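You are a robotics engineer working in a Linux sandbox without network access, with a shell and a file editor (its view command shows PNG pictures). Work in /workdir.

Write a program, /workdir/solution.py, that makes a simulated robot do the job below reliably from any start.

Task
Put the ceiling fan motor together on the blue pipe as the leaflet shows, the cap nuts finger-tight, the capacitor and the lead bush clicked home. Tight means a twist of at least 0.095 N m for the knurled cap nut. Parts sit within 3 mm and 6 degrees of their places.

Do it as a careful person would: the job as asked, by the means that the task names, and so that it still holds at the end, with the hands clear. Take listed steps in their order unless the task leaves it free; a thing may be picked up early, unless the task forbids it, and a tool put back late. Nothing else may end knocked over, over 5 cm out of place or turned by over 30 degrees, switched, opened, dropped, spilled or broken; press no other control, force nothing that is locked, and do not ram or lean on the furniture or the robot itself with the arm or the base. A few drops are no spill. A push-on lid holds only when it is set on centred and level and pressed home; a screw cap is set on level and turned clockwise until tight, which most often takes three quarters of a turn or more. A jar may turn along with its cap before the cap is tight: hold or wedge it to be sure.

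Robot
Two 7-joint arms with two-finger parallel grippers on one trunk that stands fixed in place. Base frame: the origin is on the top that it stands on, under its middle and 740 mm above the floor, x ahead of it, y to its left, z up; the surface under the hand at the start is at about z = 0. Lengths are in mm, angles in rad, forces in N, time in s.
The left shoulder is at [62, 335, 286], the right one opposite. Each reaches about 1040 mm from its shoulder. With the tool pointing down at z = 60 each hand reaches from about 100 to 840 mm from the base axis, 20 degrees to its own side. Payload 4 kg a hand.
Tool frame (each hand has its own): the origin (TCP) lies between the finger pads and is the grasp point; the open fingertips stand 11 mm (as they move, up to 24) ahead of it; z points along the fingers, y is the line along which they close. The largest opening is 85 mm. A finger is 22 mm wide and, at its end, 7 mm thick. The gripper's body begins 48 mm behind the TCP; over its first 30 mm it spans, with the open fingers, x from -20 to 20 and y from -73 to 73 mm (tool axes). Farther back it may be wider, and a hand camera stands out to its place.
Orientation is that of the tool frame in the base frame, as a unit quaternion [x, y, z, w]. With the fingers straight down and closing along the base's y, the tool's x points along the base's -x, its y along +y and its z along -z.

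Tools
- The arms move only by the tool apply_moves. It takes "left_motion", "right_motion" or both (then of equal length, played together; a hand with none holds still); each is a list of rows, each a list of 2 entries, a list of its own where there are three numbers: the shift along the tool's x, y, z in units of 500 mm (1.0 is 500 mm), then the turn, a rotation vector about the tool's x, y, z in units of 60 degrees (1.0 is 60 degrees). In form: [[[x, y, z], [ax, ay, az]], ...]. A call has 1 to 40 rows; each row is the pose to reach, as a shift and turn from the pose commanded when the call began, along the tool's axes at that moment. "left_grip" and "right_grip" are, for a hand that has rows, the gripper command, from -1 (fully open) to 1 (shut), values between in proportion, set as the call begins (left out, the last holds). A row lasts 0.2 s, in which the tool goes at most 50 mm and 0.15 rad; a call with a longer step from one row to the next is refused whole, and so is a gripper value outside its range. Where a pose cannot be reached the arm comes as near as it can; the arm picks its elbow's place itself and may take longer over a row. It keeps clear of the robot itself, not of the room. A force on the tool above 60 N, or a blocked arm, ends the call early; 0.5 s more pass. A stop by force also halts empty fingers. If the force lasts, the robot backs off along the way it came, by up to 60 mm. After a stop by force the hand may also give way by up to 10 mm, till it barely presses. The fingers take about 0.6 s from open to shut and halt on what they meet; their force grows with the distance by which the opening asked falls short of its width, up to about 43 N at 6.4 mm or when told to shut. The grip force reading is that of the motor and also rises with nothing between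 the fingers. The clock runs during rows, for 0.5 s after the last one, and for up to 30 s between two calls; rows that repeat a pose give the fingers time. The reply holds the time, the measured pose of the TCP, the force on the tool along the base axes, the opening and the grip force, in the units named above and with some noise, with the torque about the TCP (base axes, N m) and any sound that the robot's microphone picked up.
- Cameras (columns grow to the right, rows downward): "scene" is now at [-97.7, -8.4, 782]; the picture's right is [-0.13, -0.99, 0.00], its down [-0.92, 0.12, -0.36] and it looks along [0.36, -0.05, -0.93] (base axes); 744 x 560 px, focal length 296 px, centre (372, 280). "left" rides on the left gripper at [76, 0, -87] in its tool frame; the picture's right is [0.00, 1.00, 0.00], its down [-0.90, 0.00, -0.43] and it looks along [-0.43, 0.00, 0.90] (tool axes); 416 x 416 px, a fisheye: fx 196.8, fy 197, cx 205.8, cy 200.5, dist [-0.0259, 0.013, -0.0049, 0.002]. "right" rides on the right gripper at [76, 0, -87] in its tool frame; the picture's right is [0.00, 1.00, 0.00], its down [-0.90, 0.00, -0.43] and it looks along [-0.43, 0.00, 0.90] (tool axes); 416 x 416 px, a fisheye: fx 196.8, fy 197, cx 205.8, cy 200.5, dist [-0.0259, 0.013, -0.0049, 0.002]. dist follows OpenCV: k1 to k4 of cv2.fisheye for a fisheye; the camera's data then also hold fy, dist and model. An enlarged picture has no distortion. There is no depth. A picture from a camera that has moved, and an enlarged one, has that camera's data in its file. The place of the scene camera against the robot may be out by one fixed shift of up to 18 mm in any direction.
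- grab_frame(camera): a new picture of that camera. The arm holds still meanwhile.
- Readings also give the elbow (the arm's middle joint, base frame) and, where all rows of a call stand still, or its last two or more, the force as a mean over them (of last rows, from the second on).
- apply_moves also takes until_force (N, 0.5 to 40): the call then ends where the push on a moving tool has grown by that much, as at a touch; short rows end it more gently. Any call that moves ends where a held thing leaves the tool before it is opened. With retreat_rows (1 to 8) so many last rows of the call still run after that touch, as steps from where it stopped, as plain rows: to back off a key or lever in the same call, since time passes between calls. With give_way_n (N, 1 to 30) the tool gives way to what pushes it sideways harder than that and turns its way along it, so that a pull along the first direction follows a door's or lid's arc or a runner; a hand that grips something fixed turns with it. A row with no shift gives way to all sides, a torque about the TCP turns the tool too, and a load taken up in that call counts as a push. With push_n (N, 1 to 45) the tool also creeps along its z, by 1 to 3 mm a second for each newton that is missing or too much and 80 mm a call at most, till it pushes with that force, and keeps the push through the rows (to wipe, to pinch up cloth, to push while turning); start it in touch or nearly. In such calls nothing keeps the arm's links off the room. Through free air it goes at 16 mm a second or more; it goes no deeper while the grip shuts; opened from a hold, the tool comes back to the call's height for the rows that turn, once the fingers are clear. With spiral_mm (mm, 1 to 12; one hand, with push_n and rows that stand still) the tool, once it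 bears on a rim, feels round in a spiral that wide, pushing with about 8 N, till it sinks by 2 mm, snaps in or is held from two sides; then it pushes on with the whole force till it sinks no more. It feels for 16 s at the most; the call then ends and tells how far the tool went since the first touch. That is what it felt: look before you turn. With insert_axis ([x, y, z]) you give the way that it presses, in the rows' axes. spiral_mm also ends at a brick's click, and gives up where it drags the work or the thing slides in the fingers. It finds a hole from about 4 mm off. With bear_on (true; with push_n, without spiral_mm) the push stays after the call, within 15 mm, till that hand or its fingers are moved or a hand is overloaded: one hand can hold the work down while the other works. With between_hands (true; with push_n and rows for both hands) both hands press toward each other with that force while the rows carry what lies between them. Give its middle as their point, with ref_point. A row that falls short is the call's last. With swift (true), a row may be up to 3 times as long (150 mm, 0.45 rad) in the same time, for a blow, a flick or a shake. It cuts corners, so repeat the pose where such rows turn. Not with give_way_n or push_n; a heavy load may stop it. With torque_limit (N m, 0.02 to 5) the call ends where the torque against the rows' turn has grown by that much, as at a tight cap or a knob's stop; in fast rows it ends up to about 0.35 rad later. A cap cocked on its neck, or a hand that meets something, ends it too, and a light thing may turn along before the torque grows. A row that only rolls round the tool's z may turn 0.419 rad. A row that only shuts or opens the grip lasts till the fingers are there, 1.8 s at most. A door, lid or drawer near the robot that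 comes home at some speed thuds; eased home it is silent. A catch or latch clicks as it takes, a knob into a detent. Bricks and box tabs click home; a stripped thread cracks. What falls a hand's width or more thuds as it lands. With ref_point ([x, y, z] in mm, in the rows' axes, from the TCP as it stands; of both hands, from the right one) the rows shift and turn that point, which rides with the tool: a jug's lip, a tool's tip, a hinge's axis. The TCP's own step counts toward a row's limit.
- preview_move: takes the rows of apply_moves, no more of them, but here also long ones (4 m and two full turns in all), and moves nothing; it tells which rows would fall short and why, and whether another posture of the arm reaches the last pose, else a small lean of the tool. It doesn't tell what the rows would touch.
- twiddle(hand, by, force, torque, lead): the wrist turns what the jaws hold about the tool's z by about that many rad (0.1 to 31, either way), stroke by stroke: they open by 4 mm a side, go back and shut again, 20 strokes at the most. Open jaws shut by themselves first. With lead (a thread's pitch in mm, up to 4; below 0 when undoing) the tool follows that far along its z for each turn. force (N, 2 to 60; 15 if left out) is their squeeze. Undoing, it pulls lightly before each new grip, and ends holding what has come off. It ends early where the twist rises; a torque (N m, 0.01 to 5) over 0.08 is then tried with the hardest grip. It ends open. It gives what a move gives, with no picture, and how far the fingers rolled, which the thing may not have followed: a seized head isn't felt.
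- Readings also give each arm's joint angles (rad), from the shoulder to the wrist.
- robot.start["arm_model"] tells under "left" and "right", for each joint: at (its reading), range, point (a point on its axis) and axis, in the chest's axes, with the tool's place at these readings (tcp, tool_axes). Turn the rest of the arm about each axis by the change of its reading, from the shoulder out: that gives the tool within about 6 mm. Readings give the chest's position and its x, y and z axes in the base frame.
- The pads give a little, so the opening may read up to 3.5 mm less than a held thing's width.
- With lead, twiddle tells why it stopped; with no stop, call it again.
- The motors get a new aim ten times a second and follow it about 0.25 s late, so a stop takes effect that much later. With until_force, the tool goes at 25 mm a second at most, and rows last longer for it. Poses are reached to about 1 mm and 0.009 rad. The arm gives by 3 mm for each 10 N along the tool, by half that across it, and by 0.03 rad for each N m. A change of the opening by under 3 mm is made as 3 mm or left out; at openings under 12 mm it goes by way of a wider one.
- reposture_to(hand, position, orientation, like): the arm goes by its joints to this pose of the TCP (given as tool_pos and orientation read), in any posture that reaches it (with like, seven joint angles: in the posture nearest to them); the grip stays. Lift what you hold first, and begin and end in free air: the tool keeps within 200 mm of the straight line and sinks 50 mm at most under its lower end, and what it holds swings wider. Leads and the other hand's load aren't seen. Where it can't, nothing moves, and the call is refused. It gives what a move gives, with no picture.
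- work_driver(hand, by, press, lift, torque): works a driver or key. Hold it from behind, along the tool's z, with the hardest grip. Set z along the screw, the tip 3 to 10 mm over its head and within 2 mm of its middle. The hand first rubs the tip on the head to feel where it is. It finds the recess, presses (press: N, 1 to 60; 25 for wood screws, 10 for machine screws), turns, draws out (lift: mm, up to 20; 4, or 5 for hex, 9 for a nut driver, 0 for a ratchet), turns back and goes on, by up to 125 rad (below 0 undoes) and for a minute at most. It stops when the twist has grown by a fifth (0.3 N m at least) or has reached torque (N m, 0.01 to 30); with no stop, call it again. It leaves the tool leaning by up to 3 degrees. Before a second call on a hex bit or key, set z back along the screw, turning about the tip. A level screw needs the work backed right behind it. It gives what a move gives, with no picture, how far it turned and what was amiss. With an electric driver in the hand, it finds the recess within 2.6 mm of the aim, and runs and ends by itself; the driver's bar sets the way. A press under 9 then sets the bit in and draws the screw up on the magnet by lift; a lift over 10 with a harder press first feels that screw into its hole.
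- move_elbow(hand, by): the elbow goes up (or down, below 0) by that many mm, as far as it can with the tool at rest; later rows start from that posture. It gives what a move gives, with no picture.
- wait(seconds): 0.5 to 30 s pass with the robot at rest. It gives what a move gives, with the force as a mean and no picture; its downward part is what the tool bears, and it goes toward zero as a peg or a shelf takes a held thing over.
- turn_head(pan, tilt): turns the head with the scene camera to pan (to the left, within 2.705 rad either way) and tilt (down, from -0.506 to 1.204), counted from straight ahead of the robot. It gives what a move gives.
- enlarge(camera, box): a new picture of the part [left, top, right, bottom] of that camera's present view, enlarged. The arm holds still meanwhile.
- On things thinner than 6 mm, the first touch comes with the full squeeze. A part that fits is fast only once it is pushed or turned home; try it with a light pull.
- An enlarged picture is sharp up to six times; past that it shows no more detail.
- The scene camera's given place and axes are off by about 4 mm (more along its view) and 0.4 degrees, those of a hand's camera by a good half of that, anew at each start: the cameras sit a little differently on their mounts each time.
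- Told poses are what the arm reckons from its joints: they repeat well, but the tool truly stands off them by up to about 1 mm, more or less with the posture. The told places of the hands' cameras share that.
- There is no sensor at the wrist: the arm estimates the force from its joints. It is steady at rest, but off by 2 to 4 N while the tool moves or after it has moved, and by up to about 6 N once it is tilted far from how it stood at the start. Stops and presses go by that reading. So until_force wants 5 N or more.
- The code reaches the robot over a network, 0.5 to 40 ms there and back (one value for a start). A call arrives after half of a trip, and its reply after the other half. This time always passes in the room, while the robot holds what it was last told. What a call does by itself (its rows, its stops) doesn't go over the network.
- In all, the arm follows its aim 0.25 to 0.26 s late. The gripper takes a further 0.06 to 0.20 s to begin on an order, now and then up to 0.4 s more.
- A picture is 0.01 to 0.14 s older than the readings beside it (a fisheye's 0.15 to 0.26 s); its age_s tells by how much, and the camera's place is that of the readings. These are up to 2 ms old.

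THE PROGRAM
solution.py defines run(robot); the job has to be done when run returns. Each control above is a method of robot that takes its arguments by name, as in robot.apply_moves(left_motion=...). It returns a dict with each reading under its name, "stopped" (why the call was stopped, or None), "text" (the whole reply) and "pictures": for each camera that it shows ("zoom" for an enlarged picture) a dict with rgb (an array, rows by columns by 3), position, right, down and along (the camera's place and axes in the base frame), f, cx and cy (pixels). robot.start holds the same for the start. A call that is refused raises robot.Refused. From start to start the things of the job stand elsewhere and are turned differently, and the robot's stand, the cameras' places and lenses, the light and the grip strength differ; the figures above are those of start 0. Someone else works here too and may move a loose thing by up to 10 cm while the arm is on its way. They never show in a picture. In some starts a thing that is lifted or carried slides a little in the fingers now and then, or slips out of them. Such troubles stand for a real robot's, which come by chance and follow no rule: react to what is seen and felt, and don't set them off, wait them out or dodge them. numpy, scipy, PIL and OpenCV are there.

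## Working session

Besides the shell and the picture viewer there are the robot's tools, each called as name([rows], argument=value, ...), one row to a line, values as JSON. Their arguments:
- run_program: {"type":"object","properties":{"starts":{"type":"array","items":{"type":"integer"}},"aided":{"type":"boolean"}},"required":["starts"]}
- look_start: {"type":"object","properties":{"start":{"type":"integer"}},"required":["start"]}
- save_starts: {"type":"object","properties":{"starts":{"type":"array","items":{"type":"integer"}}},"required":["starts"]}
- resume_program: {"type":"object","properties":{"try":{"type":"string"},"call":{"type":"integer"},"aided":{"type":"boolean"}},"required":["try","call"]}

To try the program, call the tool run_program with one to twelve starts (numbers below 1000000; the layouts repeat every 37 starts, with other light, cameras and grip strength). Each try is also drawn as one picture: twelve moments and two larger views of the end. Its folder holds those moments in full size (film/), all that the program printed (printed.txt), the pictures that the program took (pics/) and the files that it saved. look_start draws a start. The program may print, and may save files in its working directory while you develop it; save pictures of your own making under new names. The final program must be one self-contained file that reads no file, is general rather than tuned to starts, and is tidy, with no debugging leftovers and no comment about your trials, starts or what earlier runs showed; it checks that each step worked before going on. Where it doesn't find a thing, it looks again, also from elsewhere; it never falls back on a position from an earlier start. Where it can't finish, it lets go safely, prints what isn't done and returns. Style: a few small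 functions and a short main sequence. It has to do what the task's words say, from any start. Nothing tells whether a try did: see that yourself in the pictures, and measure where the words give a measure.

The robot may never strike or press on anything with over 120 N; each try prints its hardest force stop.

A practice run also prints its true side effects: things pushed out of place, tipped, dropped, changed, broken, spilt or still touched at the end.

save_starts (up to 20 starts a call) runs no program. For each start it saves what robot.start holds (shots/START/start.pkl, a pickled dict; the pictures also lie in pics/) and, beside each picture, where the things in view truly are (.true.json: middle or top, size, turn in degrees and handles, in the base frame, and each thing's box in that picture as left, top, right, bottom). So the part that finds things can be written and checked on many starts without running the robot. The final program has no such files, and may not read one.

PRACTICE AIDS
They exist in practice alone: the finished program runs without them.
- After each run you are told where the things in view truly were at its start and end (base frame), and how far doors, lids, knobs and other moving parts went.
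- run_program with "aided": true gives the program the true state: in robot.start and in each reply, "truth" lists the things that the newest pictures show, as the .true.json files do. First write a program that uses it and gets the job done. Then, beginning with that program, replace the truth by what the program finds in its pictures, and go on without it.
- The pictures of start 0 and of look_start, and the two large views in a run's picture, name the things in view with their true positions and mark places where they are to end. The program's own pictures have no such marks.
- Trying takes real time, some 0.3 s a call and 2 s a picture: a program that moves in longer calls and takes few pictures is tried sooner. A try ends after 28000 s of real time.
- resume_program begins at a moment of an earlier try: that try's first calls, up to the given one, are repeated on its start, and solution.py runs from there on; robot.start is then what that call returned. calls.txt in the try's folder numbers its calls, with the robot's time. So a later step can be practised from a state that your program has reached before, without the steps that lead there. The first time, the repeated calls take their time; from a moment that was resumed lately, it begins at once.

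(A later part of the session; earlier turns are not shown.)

run_program(starts=[63,65,66,59,67,50,44,53,43,37,46,49], aided=true)

```text
start 63: the program ran to its end; ended at 893 s after 378 calls; force stops 0; side effects: none; picture: runs/028_start63/film.png
truly, at the start (base frame, mm): black-sealed bearing middle [289.0, -56.0, 5.0], turned -35.0 degrees; rewound fan stator middle [222.0, 54.0, 59.0], turned -164.0 degrees; blue-sealed bearing middle [546.0, -259.0, 6.0], turned -42.0 degrees; brown top cover middle [461.0, 403.0, 12.0], turned -97.0 degrees; red fibre washer middle [318.0, 356.0, 17.0], turned -102.0 degrees; red fibre washer middle [310.0, 317.0, 17.0], turned -102.0 degrees; red fibre washer middle [301.0, 278.0, 17.0], turned -102.0 degrees; red fibre washer middle [293.0, 239.0, 17.0], turned -102.0 degrees; capacitor clip middle [266.0, -288.0, 8.0], turned 177.0 degrees; knurled cap nut middle [159.0, 283.0, 8.0], turned 35.0 degrees; knurled cap nut middle [327.0, 166.0, 8.0], turned -113.0 degrees; knurled cap nut middle [373.0, 282.0, 8.0], turned -14.0 degrees; white running capacitor middle [490.0, -74.0, 14.0], turned 123.0 degrees; studded rotor housing middle [385.0, 95.0, 68.0], turned -90.0 degrees; stator rest middle [425.0, -105.0, 13.0], turned -90.0 degrees; motor leaflet middle [649.0, 79.0, 133.0], turned -94.0 degrees
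truly, at the end (base frame, mm): black-sealed bearing middle [289.0, -56.0, 5.0], turned -35.0 degrees; rewound fan stator middle [222.0, 54.0, 59.0], turned -164.0 degrees; brass spacer middle [437.0, 187.0, 5.0], turned 61.0 degrees; blue-sealed bearing middle [546.0, -259.0, 6.0], turned -42.0 degrees; brown top cover middle [461.0, 403.0, 12.0], turned -97.0 degrees; capacitor clip middle [266.0, -288.0, 8.0], turned 177.0 degrees; knurled cap nut middle [159.0, 283.0, 8.0], turned 35.0 degrees; knurled cap nut middle [501.0, 67.0, 8.0], turned 10.0 degrees; knurled cap nut middle [327.0, 166.0, 8.0], turned -113.0 degrees; knurled cap nut middle [373.0, 282.0, 8.0], turned -14.0 degrees; white running capacitor middle [490.0, -74.0, 14.0], turned 123.0 degrees; black lead bush middle [327.0, -124.0, 7.0], turned -38.0 degrees
cover: it is not there as expected
cover: the fingers did not get it
cover: the fingers did not get it
cover: it is not there as expected
cover: the fingers did not get it
cover: the fingers did not get it
Stopped, since no housing was found where it can be taken. Not fitted: black bearing, stator, spacer, blue bearing, cover, washer, washer, washer, washer, nut, nut, nut, nut, clip, capacitor, bush

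start 65: the program ran to its end; ended at 1566 s after 554 calls; force stops 0; side effects: none; picture: runs/028_start65/film.png
truly, at the start (base frame, mm): black-sealed bearing middle [169.0, 20.0, 5.0], turned 61.0 degrees; rewound fan stator middle [450.0, -324.0, 58.0], turned 115.0 degrees; brass spacer middle [519.0, 59.0, 5.0], turned -38.0 degrees; blue-sealed bearing middle [208.0, -295.0, 6.0], turned 179.0 degrees; brown top cover middle [479.0, 416.0, 12.0], turned 81.0 degrees; red fibre washer middle [256.0, 374.0, 17.0], turned -85.0 degrees; red fibre washer middle [259.0, 334.0, 17.0], turned -85.0 degrees; red fibre washer middle [263.0, 295.0, 17.0], turned -85.0 degrees; red fibre washer middle [266.0, 255.0, 17.0], turned -85.0 degrees; capacitor clip middle [604.0, -240.0, 8.0], turned -66.0 degrees; knurled cap nut middle [279.0, 88.0, 8.0], turned 52.0 degrees; knurled cap nut middle [315.0, 332.0, 8.0], turned -112.0 degrees; white running capacitor middle [271.0, -163.0, 14.0], turned -72.0 degrees; black lead bush middle [158.0, 252.0, 7.0], turned -35.0 degrees; studded rotor housing middle [385.0, 95.0, 68.0], turned -90.0 degrees; washer rest middle [261.0, 315.0, 8.0], turned -85.0 degrees
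truly, at the end (base frame, mm): black-sealed bearing middle [385.0, 95.0, 49.0], turned 93.0 degrees; rewound fan stator middle [385.0, 95.0, 104.0], turned -124.0 degrees; brass spacer middle [385.0, 95.0, 86.0], turned -10.0 degrees; blue-sealed bearing middle [385.0, 95.0, 96.0], turned -104.0 degrees; brown top cover middle [385.0, 95.0, 95.0], turned 0.0 degrees; red fibre washer middle [438.0, 149.0, 88.0], turned -133.0 degrees; red fibre washer middle [332.0, 41.0, 88.0], turned -135.0 degrees; red fibre washer middle [331.0, 148.0, 88.0], turned -43.0 degrees; red fibre washer middle [439.0, 42.0, 88.0], turned 137.0 degrees; capacitor clip middle [385.0, 76.0, 119.0], turned -90.0 degrees; knurled cap nut middle [438.0, 149.0, 97.0], turned -91.0 degrees; knurled cap nut middle [332.0, 41.0, 97.0], turned 119.0 degrees; knurled cap nut middle [331.0, 148.0, 97.0], turned 62.0 degrees; white running capacitor middle [385.0, 63.0, 139.0], turned 104.0 degrees; black lead bush middle [385.0, 95.0, 160.0], turned 40.0 degrees
nut: the fingers did not get it

start 66: the program ran to its end; ended at 1954 s after 728 calls; force stops 0; side effects: none; picture: runs/028_start66/film.png
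truly, at the start (base frame, mm): rewound fan stator middle [239.0, -187.0, 59.0], turned 48.0 degrees; brass spacer middle [399.0, -88.0, 5.0], turned -18.0 degrees; blue-sealed bearing middle [127.0, -125.0, 6.0], turned 165.0 degrees; brown top cover middle [465.0, 311.0, 12.0], turned 84.0 degrees; red fibre washer middle [275.0, 194.0, 17.0], turned -115.0 degrees; red fibre washer middle [258.0, 158.0, 17.0], turned -115.0 degrees; red fibre washer middle [241.0, 122.0, 17.0], turned -115.0 degrees; red fibre washer middle [224.0, 86.0, 17.0], turned -115.0 degrees; capacitor clip middle [458.0, -389.0, 8.0], turned 148.0 degrees; knurled cap nut middle [501.0, 142.0, 8.0], turned -89.0 degrees; knurled cap nut middle [474.0, -37.0, 8.0], turned 82.0 degrees; knurled cap nut middle [241.0, 4.0, 8.0], turned -147.0 degrees; white running capacitor middle [426.0, -192.0, 14.0], turned -48.0 degrees; black lead bush middle [191.0, -24.0, 7.0], turned -155.0 degrees; motor leaflet middle [629.0, -16.0, 133.0], turned -90.0 degrees; studded rotor housing middle [335.0, -5.0, 68.0], turned -90.0 degrees
truly, at the end (base frame, mm): rewound fan stator middle [336.0, -6.0, 104.0], turned -43.0 degrees; brass spacer middle [336.0, -6.0, 86.0], turned 114.0 degrees; brown top cover middle [337.0, -6.0, 95.0], turned -1.0 degrees; red fibre washer middle [284.0, 48.0, 88.0], turned -39.0 degrees; red fibre washer middle [388.0, -60.0, 88.0], turned 134.0 degrees; red fibre washer middle [282.0, -59.0, 88.0], turned -135.0 degrees; red fibre washer middle [390.0, 47.0, 88.0], turned -136.0 degrees; capacitor clip middle [336.0, -25.0, 119.0], turned -91.0 degrees; knurled cap nut middle [284.0, 49.0, 97.0], turned -162.0 degrees; knurled cap nut middle [282.0, -58.0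, 97.0], turned 129.0 degrees; knurled cap nut middle [388.0, -60.0, 97.0], turned 0.0 degrees; white running capacitor middle [335.0, -38.0, 139.0], turned -124.0 degrees; black lead bush middle [336.0, -6.0, 160.0], turned -124.0 degrees
stator: the arm finds no way there

start 59: the program ran to its end; ended at 1475 s after 764 calls; force stops 0; side effects: none; picture: runs/028_start59/film.png
truly, at the start (base frame, mm): rewound fan stator middle [169.0, -153.0, 60.0], turned -93.0 degrees; brass spacer middle [396.0, 122.0, 5.0], turned 164.0 degrees; blue-sealed bearing middle [364.0, -49.0, 6.0], turned 146.0 degrees; brown top cover middle [363.0, 362.0, 12.0], turned 105.0 degrees; red fibre washer middle [173.0, 380.0, 17.0], turned -78.0 degrees; red fibre washer middle [181.0, 341.0, 17.0], turned -78.0 degrees; red fibre washer middle [189.0, 302.0, 17.0], turned -78.0 degrees; red fibre washer middle [197.0, 263.0, 17.0], turned -78.0 degrees; capacitor clip middle [424.0, -165.0, 8.0], turned 23.0 degrees; knurled cap nut middle [106.0, 57.0, 8.0], turned -159.0 degrees; knurled cap nut middle [102.0, 259.0, 8.0], turned -152.0 degrees; white running capacitor middle [288.0, -234.0, 14.0], turned -124.0 degrees; black lead bush middle [72.0, -254.0, 7.0], turned 106.0 degrees; studded rotor housing middle [285.0, 45.0, 68.0], turned -90.0 degrees; stator rest middle [325.0, -155.0, 13.0], turned -90.0 degrees; motor leaflet middle [579.0, 45.0, 133.0], turned -90.0 degrees
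truly, at the end (base frame, mm): rewound fan stator middle [285.0, 45.0, 104.0], turned 174.0 degrees; blue-sealed bearing middle [285.0, 46.0, 96.0], turned 129.0 degrees; brown top cover middle [284.0, 46.0, 95.0], turned 89.0 degrees; red fibre washer middle [390.0, 125.0, 7.0], turned -171.0 degrees; red fibre washer middle [181.0, 385.0, 10.0], turned -97.0 degrees; capacitor clip middle [424.0, -165.0, 8.0], turned 23.0 degrees; knurled cap nut middle [106.0, 57.0, 8.0], turned -159.0 degrees; knurled cap nut middle [102.0, 259.0, 8.0], turned -152.0 degrees; white running capacitor middle [288.0, -234.0, 14.0], turned -124.0 degrees; black lead bush middle [72.0, -254.0, 7.0], turned 106.0 degrees
looking: the arm finds no way there
looking: the arm finds no way there
housing: stopped (left hand): the held thing left the tool; the commanded pose is now the measured one
looking: the arm finds no way there
looking: the arm finds no way there
black bearing: the fingers did not get it
washer: the arm cannot get there
washer: the arm cannot get there
washer: the fingers did not get it
washer: stopped (left hand): the held thing left the tool; the commanded pose is now the measured one
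washer: it is not there as expected
washer: it is not there as expected
washer: stopped (left hand): the arm was blocked; the commanded pose is now the measured one
looking: the arm finds no way there
looking: the arm finds no way there
looking: stopped (left hand): the arm was blocked; the commanded pose is now the measured one
Stopped, since no washer was found where it can be taken. Not fitted: washer, washer, nut, nut, nut, nut, clip, capacitor, bush

start 67: the program ran to its end; ended at 1542 s after 545 calls; force stops 0; side effects: none; picture: runs/028_start67/film.png
truly, at the start (base frame, mm): black-sealed bearing middle [510.0, -78.0, 5.0], turned -5.0 degrees; rewound fan stator middle [177.0, -99.0, 59.0], turned 91.0 degrees; brass spacer middle [297.0, -236.0, 5.0], turned 98.0 degrees; blue-sealed bearing middle [249.0, 12.0, 6.0], turned -66.0 degrees; brown top cover middle [447.0, 295.0, 12.0], turned -87.0 degrees; red fibre washer middle [308.0, 347.0, 17.0], turned -89.0 degrees; red fibre washer middle [309.0, 307.0, 17.0], turned -89.0 degrees; red fibre washer middle [309.0, 267.0, 17.0], turned -89.0 degrees; red fibre washer middle [309.0, 227.0, 17.0], turned -89.0 degrees; capacitor clip middle [497.0, 82.0, 8.0], turned -163.0 degrees; knurled cap nut middle [224.0, 64.0, 8.0], turned -6.0 degrees; knurled cap nut middle [244.0, 341.0, 8.0], turned 78.0 degrees; knurled cap nut middle [260.0, 190.0, 8.0], turned 13.0 degrees; knurled cap nut middle [280.0, 81.0, 8.0], turned 125.0 degrees; white running capacitor middle [450.0, -196.0, 14.0], turned 29.0 degrees; black lead bush middle [270.0, -68.0, 7.0], turned -86.0 degrees
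truly, at the end (base frame, mm): black-sealed bearing middle [385.0, 95.0, 49.0], turned 15.0 degrees; rewound fan stator middle [385.0, 95.0, 104.0], turned 90.0 degrees; brass spacer middle [385.0, 95.0, 86.0], turned 133.0 degrees; blue-sealed bearing middle [384.0, 95.0, 96.0], turned -50.0 degrees; brown top cover middle [385.0, 94.0, 95.0], turned -89.0 degrees; red fibre washer middle [437.0, 149.0, 88.0], turned -134.0 degrees; red fibre washer middle [332.0, 41.0, 88.0], turned -135.0 degrees; red fibre washer middle [331.0, 147.0, 88.0], turned -44.0 degrees; capacitor clip middle [385.0, 76.0, 119.0], turned -90.0 degrees; knurled cap nut middle [330.0, 147.0, 97.0], turned 90.0 degrees; knurled cap nut middle [437.0, 149.0, 97.0], turned 98.0 degrees; knurled cap nut middle [439.0, 42.0, 97.0], turned -122.0 degrees; knurled cap nut middle [332.0, 40.0, 97.0], turned 160.0 degrees; white running capacitor middle [385.0, 62.0, 139.0], turned 99.0 degrees; black lead bush middle [385.0, 95.0, 160.0], turned 23.0 degrees

start 50: the program ran to its end; ended at 1137 s after 609 calls; force stops 0; side effects: fm ribs tipped; picture: runs/028_start50/film.png
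truly, at the start (base frame, mm): black-sealed bearing middle [227.0, -29.0, 5.0], turned -156.0 degrees; rewound fan stator middle [186.0, -146.0, 59.0], turned -147.0 degrees; brass spacer middle [355.0, -182.0, 5.0], turned 20.0 degrees; blue-sealed bearing middle [156.0, 18.0, 6.0], turned -3.0 degrees; brown top cover middle [342.0, 289.0, 12.0], turned -95.0 degrees; red fibre washer middle [172.0, 407.0, 17.0], turned -80.0 degrees; red fibre washer middle [179.0, 368.0, 17.0], turned -80.0 degrees; red fibre washer middle [187.0, 328.0, 17.0], turned -80.0 degrees; red fibre washer middle [194.0, 289.0, 17.0], turned -80.0 degrees; capacitor clip middle [474.0, -242.0, 8.0], turned -167.0 degrees; knurled cap nut middle [112.0, 390.0, 8.0], turned 34.0 degrees; knurled cap nut middle [333.0, 455.0, 8.0], turned -168.0 degrees; knurled cap nut middle [183.0, 87.0, 8.0], turned 49.0 degrees; knurled cap nut middle [-50.0, 382.0, 8.0], turned -101.0 degrees; white running capacitor middle [248.0, -270.0, 14.0], turned -164.0 degrees; black lead bush middle [51.0, -249.0, 7.0], turned -120.0 degrees
truly, at the end (base frame, mm): black-sealed bearing middle [285.0, 95.0, 49.0], turned -157.0 degrees; rewound fan stator middle [285.0, 95.0, 104.0], turned -162.0 degrees; brass spacer middle [285.0, 95.0, 86.0], turned 32.0 degrees; blue-sealed bearing middle [285.0, 95.0, 96.0], turned 41.0 degrees; brown top cover middle [285.0, 95.0, 95.0], turned -180.0 degrees; red fibre washer middle [339.0, 149.0, 89.0], turned 129.0 degrees; red fibre washer middle [232.0, 41.0, 89.0], turned 156.0 degrees; red fibre washer middle [231.0, 148.0, 88.0], turned -39.0 degrees; red fibre washer middle [338.0, 42.0, 88.0], turned -45.0 degrees; capacitor clip middle [474.0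, -242.0, 8.0], turned -167.0 degrees; knurled cap nut middle [104.0, 387.0, 8.0], turned 50.0 degrees; knurled cap nut middle [338.0, 42.0, 97.0], turned 142.0 degrees; knurled cap nut middle [232.0, 148.0, 97.0], turned 54.0 degrees; knurled cap nut middle [-50.0, 382.0, 8.0], turned -101.0 degrees; white running capacitor middle [248.0, -270.0, 14.0], turned -164.0 degrees; black lead bush middle [51.0, -249.0, 7.0], turned -120.0 degrees
washer: the arm cannot get there
washer: stopped (left hand): the held thing left the tool; the commanded pose is now the measured one
looking: the arm finds no way there
nut: the arm finds no way there
looking: the arm finds no way there
nut: the arm finds no way there
looking: the arm finds no way there
nut: the arm finds no way there
looking: the arm finds no way there
nut: the arm finds no way there
looking: the arm finds no way there
nut: the arm finds no way there
looking: the arm finds no way there
nut: the arm finds no way there
looking: the arm finds no way there
nut: the arm finds no way there
looking: the arm finds no way there
nut: the arm finds no way there
looking: the arm finds no way there
nut: the arm finds no way there
looking: the arm finds no way there
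nut: the arm finds no way there
looking: the arm finds no way there
nut: the arm finds no way there
looking: the arm finds no way there
nut: the arm finds no way there

start 44: the program ran to its end; ended at 1827 s after 685 calls; force stops 0; side effects: none; picture: runs/028_start44/film.png
truly, at the start (base frame, mm): black-sealed bearing middle [499.0, -5.0, 5.0], turned -71.0 degrees; rewound fan stator middle [300.0, -204.0, 59.0], turned -160.0 degrees; brass spacer middle [430.0, -234.0, 5.0], turned -94.0 degrees; blue-sealed bearing middle [436.0, -371.0, 6.0], turned -2.0 degrees; brown top cover middle [470.0, 342.0, 12.0], turned -6.0 degrees; red fibre washer middle [284.0, 409.0, 17.0], turned -105.0 degrees; red fibre washer middle [274.0, 371.0, 17.0], turned -105.0 degrees; red fibre washer middle [264.0, 332.0, 17.0], turned -105.0 degrees; red fibre washer middle [253.0, 293.0, 17.0], turned -105.0 degrees; capacitor clip middle [600.0, -222.0, 8.0], turned -149.0 degrees; knurled cap nut middle [285.0, 79.0, 8.0], turned -130.0 degrees; knurled cap nut middle [159.0, 353.0, 8.0], turned 148.0 degrees; knurled cap nut middle [261.0, -36.0, 8.0], turned 54.0 degrees; knurled cap nut middle [310.0, 198.0, 8.0], turned -25.0 degrees; white running capacitor middle [522.0, -193.0, 14.0], turned 87.0 degrees; black lead bush middle [71.0, 196.0, 7.0], turned -85.0 degrees
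truly, at the end (base frame, mm): black-sealed bearing middle [387.0, 96.0, 49.0], turned -73.0 degrees; rewound fan stator middle [387.0, 96.0, 104.0], turned -72.0 degrees; brass spacer middle [387.0, 96.0, 86.0], turned -90.0 degrees; blue-sealed bearing middle [387.0, 96.0, 96.0], turned -2.0 degrees; brown top cover middle [387.0, 96.0, 95.0], turned -1.0 degrees; red fibre washer middle [440.0, 148.0, 88.0], turned -128.0 degrees; red fibre washer middle [332.0, 43.0, 88.0], turned -137.0 degrees; red fibre washer middle [334.0, 150.0, 88.0], turned 134.0 degrees; red fibre washer middle [440.0, 42.0, 88.0], turned 134.0 degrees; capacitor clip middle [387.0, 77.0, 119.0], turned -88.0 degrees; knurled cap nut middle [333.0, 43.0, 97.0], turned 150.0 degrees; knurled cap nut middle [441.0, 149.0, 97.0], turned -121.0 degrees; knurled cap nut middle [334.0, 150.0, 97.0], turned 148.0 degrees; knurled cap nut middle [440.0, 42.0, 97.0], turned 12.0 degrees; white running capacitor middle [387.0, 64.0, 139.0], turned 89.0 degrees; black lead bush middle [387.0, 96.0, 160.0], turned -69.0 degrees
blue bearing: it slipped out
nut: it did not run down tight

start 53: the program ran to its end; ended at 931 s after 421 calls; force stops 0; side effects: none; picture: runs/028_start53/film.png
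truly, at the start (base frame, mm): black-sealed bearing middle [282.0, -161.0, 5.0], turned -159.0 degrees; rewound fan stator middle [288.0, 145.0, 59.0], turned 132.0 degrees; brass spacer middle [475.0, 8.0, 5.0], turned 167.0 degrees; blue-sealed bearing middle [417.0, -55.0, 6.0], turned 156.0 degrees; brown top cover middle [774.0, -103.0, 12.0], turned 169.0 degrees; capacitor clip middle [561.0, -154.0, 8.0], turned 0.0 degrees; white running capacitor middle [144.0, -64.0, 14.0], turned 164.0 degrees; black lead bush middle [512.0, 143.0, 7.0], turned 29.0 degrees; studded rotor housing middle [545.0, -35.0, 68.0], turned -180.0 degrees; motor leaflet middle [545.0, -329.0, 133.0], turned 180.0 degrees; stator rest middle [345.0, -75.0, 13.0], turned 180.0 degrees; washer rest middle [755.0, 63.0, 8.0], turned -179.0 degrees
truly, at the end (base frame, mm): black-sealed bearing middle [546.0, -36.0, 49.0], turned 164.0 degrees; rewound fan stator middle [197.0, 55.0, 59.0], turned -170.0 degrees; brass spacer middle [475.0, 8.0, 5.0], turned 167.0 degrees; blue-sealed bearing middle [417.0, -55.0, 6.0], turned 156.0 degrees; brown top cover middle [774.0, -103.0, 12.0], turned 169.0 degrees; capacitor clip middle [561.0, -154.0, 8.0], turned 0.0 degrees; white running capacitor middle [144.0, -64.0, 14.0], turned 164.0 degrees; black lead bush middle [512.0, 143.0, 7.0], turned 29.0 degrees
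looking: there is no place to look from
black bearing: it slipped out
black bearing: the fingers did not get it
stator: stopped (right hand): the held thing left the tool; the commanded pose is now the measured one
looking: the arm finds no way there
Stopped, since the stator could not be put in its place. Not fitted: stator, spacer, blue bearing, cover, washer, washer, washer, washer, nut, nut, nut, nut, clip, capacitor, bush

start 43: the program ran to its end; ended at 1160 s after 557 calls; force stops 0; side effects: none; picture: runs/028_start43/film.png
truly, at the start (base frame, mm): black-sealed bearing middle [190.0, -225.0, 5.0], turned 15.0 degrees; rewound fan stator middle [192.0, -329.0, 59.0], turned 160.0 degrees; brass spacer middle [213.0, -462.0, 5.0], turned -157.0 degrees; blue-sealed bearing middle [90.0, -39.0, 6.0], turned 73.0 degrees; brown top cover middle [484.0, 265.0, 12.0], turned 95.0 degrees; red fibre washer middle [186.0, 177.0, 17.0], turned -104.0 degrees; red fibre washer middle [177.0, 138.0, 17.0], turned -104.0 degrees; red fibre washer middle [167.0, 99.0, 17.0], turned -104.0 degrees; red fibre washer middle [157.0, 61.0, 17.0], turned -104.0 degrees; capacitor clip middle [420.0, -361.0, 8.0], turned -178.0 degrees; knurled cap nut middle [280.0, -175.0, 8.0], turned 132.0 degrees; knurled cap nut middle [243.0, -99.0, 8.0], turned -178.0 degrees; knurled cap nut middle [225.0, 230.0, 8.0], turned 115.0 degrees; knurled cap nut middle [220.0, -56.0, 8.0], turned 70.0 degrees; white running capacitor middle [473.0, -133.0, 14.0], turned -122.0 degrees; black lead bush middle [180.0, -122.0, 7.0], turned 168.0 degrees
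truly, at the end (base frame, mm): black-sealed bearing middle [334.0, -56.0, 49.0], turned 58.0 degrees; rewound fan stator middle [334.0, -56.0, 104.0], turned -130.0 degrees; brass spacer middle [334.0, -57.0, 86.0], turned -174.0 degrees; blue-sealed bearing middle [334.0, -57.0, 96.0], turned 152.0 degrees; brown top cover middle [334.0, -56.0, 95.0], turned -5.0 degrees; red fibre washer middle [285.0, 1.0, 89.0], turned 107.0 degrees; red fibre washer middle [277.0, -105.0, 89.0], turned -173.0 degrees; red fibre washer middle [392.0, -7.0, 89.0], turned -131.0 degrees; red fibre washer middle [383.0, -114.0, 88.0], turned -73.0 degrees; capacitor clip middle [420.0, -361.0, 8.0], turned -178.0 degrees; knurled cap nut middle [429.0, 80.0, 8.0], turned -52.0 degrees; knurled cap nut middle [243.0, -99.0, 8.0], turned -178.0 degrees; knurled cap nut middle [383.0, -113.0, 97.0], turned 129.0 degrees; knurled cap nut middle [220.0, -56.0, 8.0], turned 70.0 degrees; white running capacitor middle [473.0, -133.0, 14.0], turned -122.0 degrees; black lead bush middle [180.0, -122.0, 7.0], turned 168.0 degrees
black bearing: it slipped out
nut: the thread did not take
nut: it is not to be seen in its place
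nut: it did not go down into its place
nut: it did not go down into its place
nut: it did not go down into its place
nut: it did not go down into its place
nut: it did not go down into its place
nut: it did not go down into its place
nut: it did not go down into its place
nut: it did not go down into its place
Stopped, since the nut could not be put in its place. Not fitted: nut, nut, nut, nut, clip, capacitor, bush

start 37: the program ran to its end; ended at 2955 s after 1150 calls; force stops 0; side effects: none; picture: runs/028_start37/film.png
truly, at the start (base frame, mm): black-sealed bearing middle [115.0, -56.0, 5.0], turned -91.0 degrees; rewound fan stator middle [302.0, -177.0, 62.0], turned -136.0 degrees; brass spacer middle [323.0, -408.0, 5.0], turned 39.0 degrees; blue-sealed bearing middle [323.0, -303.0, 6.0], turned 82.0 degrees; brown top cover middle [396.0, 238.0, 12.0], turned -87.0 degrees; red fibre washer middle [189.0, 195.0, 17.0], turned -111.0 degrees; red fibre washer middle [175.0, 157.0, 17.0], turned -111.0 degrees; red fibre washer middle [161.0, 120.0, 17.0], turned -111.0 degrees; red fibre washer middle [146.0, 83.0, 17.0], turned -111.0 degrees; capacitor clip middle [221.0, -53.0, 8.0], turned 3.0 degrees; knurled cap nut middle [148.0, 417.0, 8.0], turned -70.0 degrees; knurled cap nut middle [207.0, 24.0, 8.0], turned 130.0 degrees; knurled cap nut middle [210.0, -107.0, 8.0], turned 166.0 degrees; white running capacitor middle [439.0, -162.0, 14.0], turned 95.0 degrees; black lead bush middle [445.0, -212.0, 7.0], turned -7.0 degrees; studded rotor housing middle [335.0, -5.0, 68.0], turned -90.0 degrees
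truly, at the end (base frame, mm): black-sealed bearing middle [334.0, -6.0, 49.0], turned -98.0 degrees; rewound fan stator middle [334.0, -6.0, 104.0], turned -65.0 degrees; brass spacer middle [334.0, -6.0, 86.0], turned 64.0 degrees; blue-sealed bearing middle [334.0, -6.0, 96.0], turned 92.0 degrees; brown top cover middle [334.0, -6.0, 95.0], turned -92.0 degrees; red fibre washer middle [283.0, 49.0, 88.0], turned -45.0 degrees; red fibre washer middle [386.0, -61.0, 88.0], turned 149.0 degrees; red fibre washer middle [279.0, -58.0, 88.0], turned -139.0 degrees; red fibre washer middle [389.0, 46.0, 88.0], turned -103.0 degrees; capacitor clip middle [335.0, -25.0, 119.0], turned -89.0 degrees; knurled cap nut middle [389.0, 45.0, 97.0], turned 159.0 degrees; knurled cap nut middle [279.0, -58.0, 97.0], turned 143.0 degrees; knurled cap nut middle [282.0, 49.0, 97.0], turned 114.0 degrees; knurled cap nut middle [386.0, -61.0, 97.0], turned 95.0 degrees; white running capacitor middle [335.0, -38.0, 139.0], turned -109.0 degrees; black lead bush middle [334.0, -6.0, 160.0], turned 55.0 degrees
nut: it slipped out
nut: the fingers did not get it
black bearing: it slipped out over its place
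nut: the thread did not take
nut: the thread did not take
nut: the arm cannot get there
nut: stopped (left hand): the held thing left the tool; the commanded pose is now the measured one
nut: the arm cannot get there
nut: the arm cannot get there
nut: the fingers did not get it
nut: the fingers did not get it
nut: the arm cannot get there

start 46: the program ran to its end; ended at 2504 s after 877 calls; force stops 0; side effects: none; picture: runs/028_start46/film.png
truly, at the start (base frame, mm): black-sealed bearing middle [531.0, 94.0, 5.0], turned -133.0 degrees; rewound fan stator middle [484.0, -75.0, 64.0], turned -20.0 degrees; blue-sealed bearing middle [336.0, -197.0, 6.0], turned -15.0 degrees; brown top cover middle [442.0, 387.0, 12.0], turned -89.0 degrees; red fibre washer middle [275.0, 362.0, 17.0], turned -75.0 degrees; red fibre washer middle [286.0, 323.0, 17.0], turned -75.0 degrees; red fibre washer middle [297.0, 285.0, 17.0], turned -75.0 degrees; red fibre washer middle [307.0, 246.0, 17.0], turned -75.0 degrees; capacitor clip middle [205.0, -74.0, 8.0], turned 94.0 degrees; knurled cap nut middle [240.0, 442.0, 8.0], turned 127.0 degrees; knurled cap nut middle [247.0, 120.0, 8.0], turned 90.0 degrees; knurled cap nut middle [194.0, 247.0, 8.0], turned -54.0 degrees; white running capacitor middle [124.0, -23.0, 14.0], turned 53.0 degrees; black lead bush middle [326.0, 4.0, 7.0], turned 34.0 degrees; stator rest middle [423.0, -92.0, 13.0], turned -82.0 degrees; studded rotor housing middle [385.0, 95.0, 68.0], turned -90.0 degrees
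truly, at the end (base frame, mm): black-sealed bearing middle [406.0, 125.0, 64.0], turned -170.0 degrees; rewound fan stator middle [390.0, 102.0, 111.0], turned 2.0 degrees; blue-sealed bearing middle [393.0, 106.0, 104.0], turned 62.0 degrees; brown top cover middle [393.0, 106.0, 104.0], turned -85.0 degrees; red fibre washer middle [441.0, 155.0, 135.0], turned -140.0 degrees; red fibre washer middle [340.0, 159.0, 104.0], turned 135.0 degrees; red fibre washer middle [348.0, 63.0, 62.0], turned -137.0 degrees; red fibre washer middle [450.0, 58.0, 93.0], turned -42.0 degrees; capacitor clip middle [205.0, -74.0, 8.0], turned 94.0 degrees; knurled cap nut middle [438.0, 151.0, 146.0], turned 54.0 degrees; knurled cap nut middle [448.0, 54.0, 100.0], turned 107.0 degrees; knurled cap nut middle [345.0, 59.0, 69.0], turned -83.0 degrees; knurled cap nut middle [337.0, 156.0, 112.0], turned 129.0 degrees; white running capacitor middle [124.0, -23.0, 14.0], turned 53.0 degrees; black lead bush middle [326.0, 4.0, 7.0], turned 34.0 degrees
black bearing: it slipped out
blue bearing: it slipped out
nut: it did not go down into its place
nut: it did not go down into its place
nut: it did not run down tight
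nut: it slipped out
nut: it is not there as expected
Stopped, since no nut was found where it can be taken. Not fitted: nut, clip, capacitor, bush

start 49: the program ran to its end; ended at 1750 s after 626 calls; force stops 0; side effects: none; picture: runs/028_start49/film.png
truly, at the start (base frame, mm): black-sealed bearing middle [377.0, -234.0, 5.0], turned -17.0 degrees; rewound fan stator middle [202.0, 124.0, 59.0], turned 70.0 degrees; brass spacer middle [428.0, -268.0, 5.0], turned -116.0 degrees; blue-sealed bearing middle [501.0, -158.0, 6.0], turned 176.0 degrees; brown top cover middle [463.0, 288.0, 12.0], turned -92.0 degrees; red fibre washer middle [194.0, 364.0, 17.0], turned -72.0 degrees; red fibre washer middle [206.0, 326.0, 17.0], turned -72.0 degrees; red fibre washer middle [219.0, 288.0, 17.0], turned -72.0 degrees; red fibre washer middle [231.0, 249.0, 17.0], turned -72.0 degrees; capacitor clip middle [321.0, -94.0, 8.0], turned -86.0 degrees; knurled cap nut middle [345.0, 377.0, 8.0], turned -168.0 degrees; knurled cap nut middle [298.0, 430.0, 8.0], turned -134.0 degrees; white running capacitor middle [644.0, -190.0, 14.0], turned 1.0 degrees; black lead bush middle [221.0, -27.0, 7.0], turned 89.0 degrees; stator rest middle [425.0, -105.0, 13.0], turned -90.0 degrees; studded rotor housing middle [385.0, 95.0, 68.0], turned -90.0 degrees
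truly, at the end (base frame, mm): black-sealed bearing middle [384.0, 94.0, 49.0], turned -46.0 degrees; rewound fan stator middle [384.0, 94.0, 104.0], turned 25.0 degrees; brass spacer middle [384.0, 94.0, 86.0], turned -84.0 degrees; blue-sealed bearing middle [384.0, 94.0, 96.0], turned -151.0 degrees; brown top cover middle [384.0, 94.0, 95.0], turned 179.0 degrees; red fibre washer middle [438.0, 147.0, 88.0], turned -135.0 degrees; red fibre washer middle [331.0, 41.0, 88.0], turned -135.0 degrees; capacitor clip middle [384.0, 75.0, 119.0], turned -90.0 degrees; knurled cap nut middle [332.0, 148.0, 97.0], turned 152.0 degrees; knurled cap nut middle [330.0, 42.0, 97.0], turned 145.0 degrees; knurled cap nut middle [438.0, 147.0, 97.0], turned -105.0 degrees; knurled cap nut middle [437.0, 40.0, 97.0], turned 130.0 degrees; white running capacitor middle [385.0, 62.0, 139.0], turned 104.0 degrees; black lead bush middle [384.0, 94.0, 160.0], turned -171.0 degrees
```

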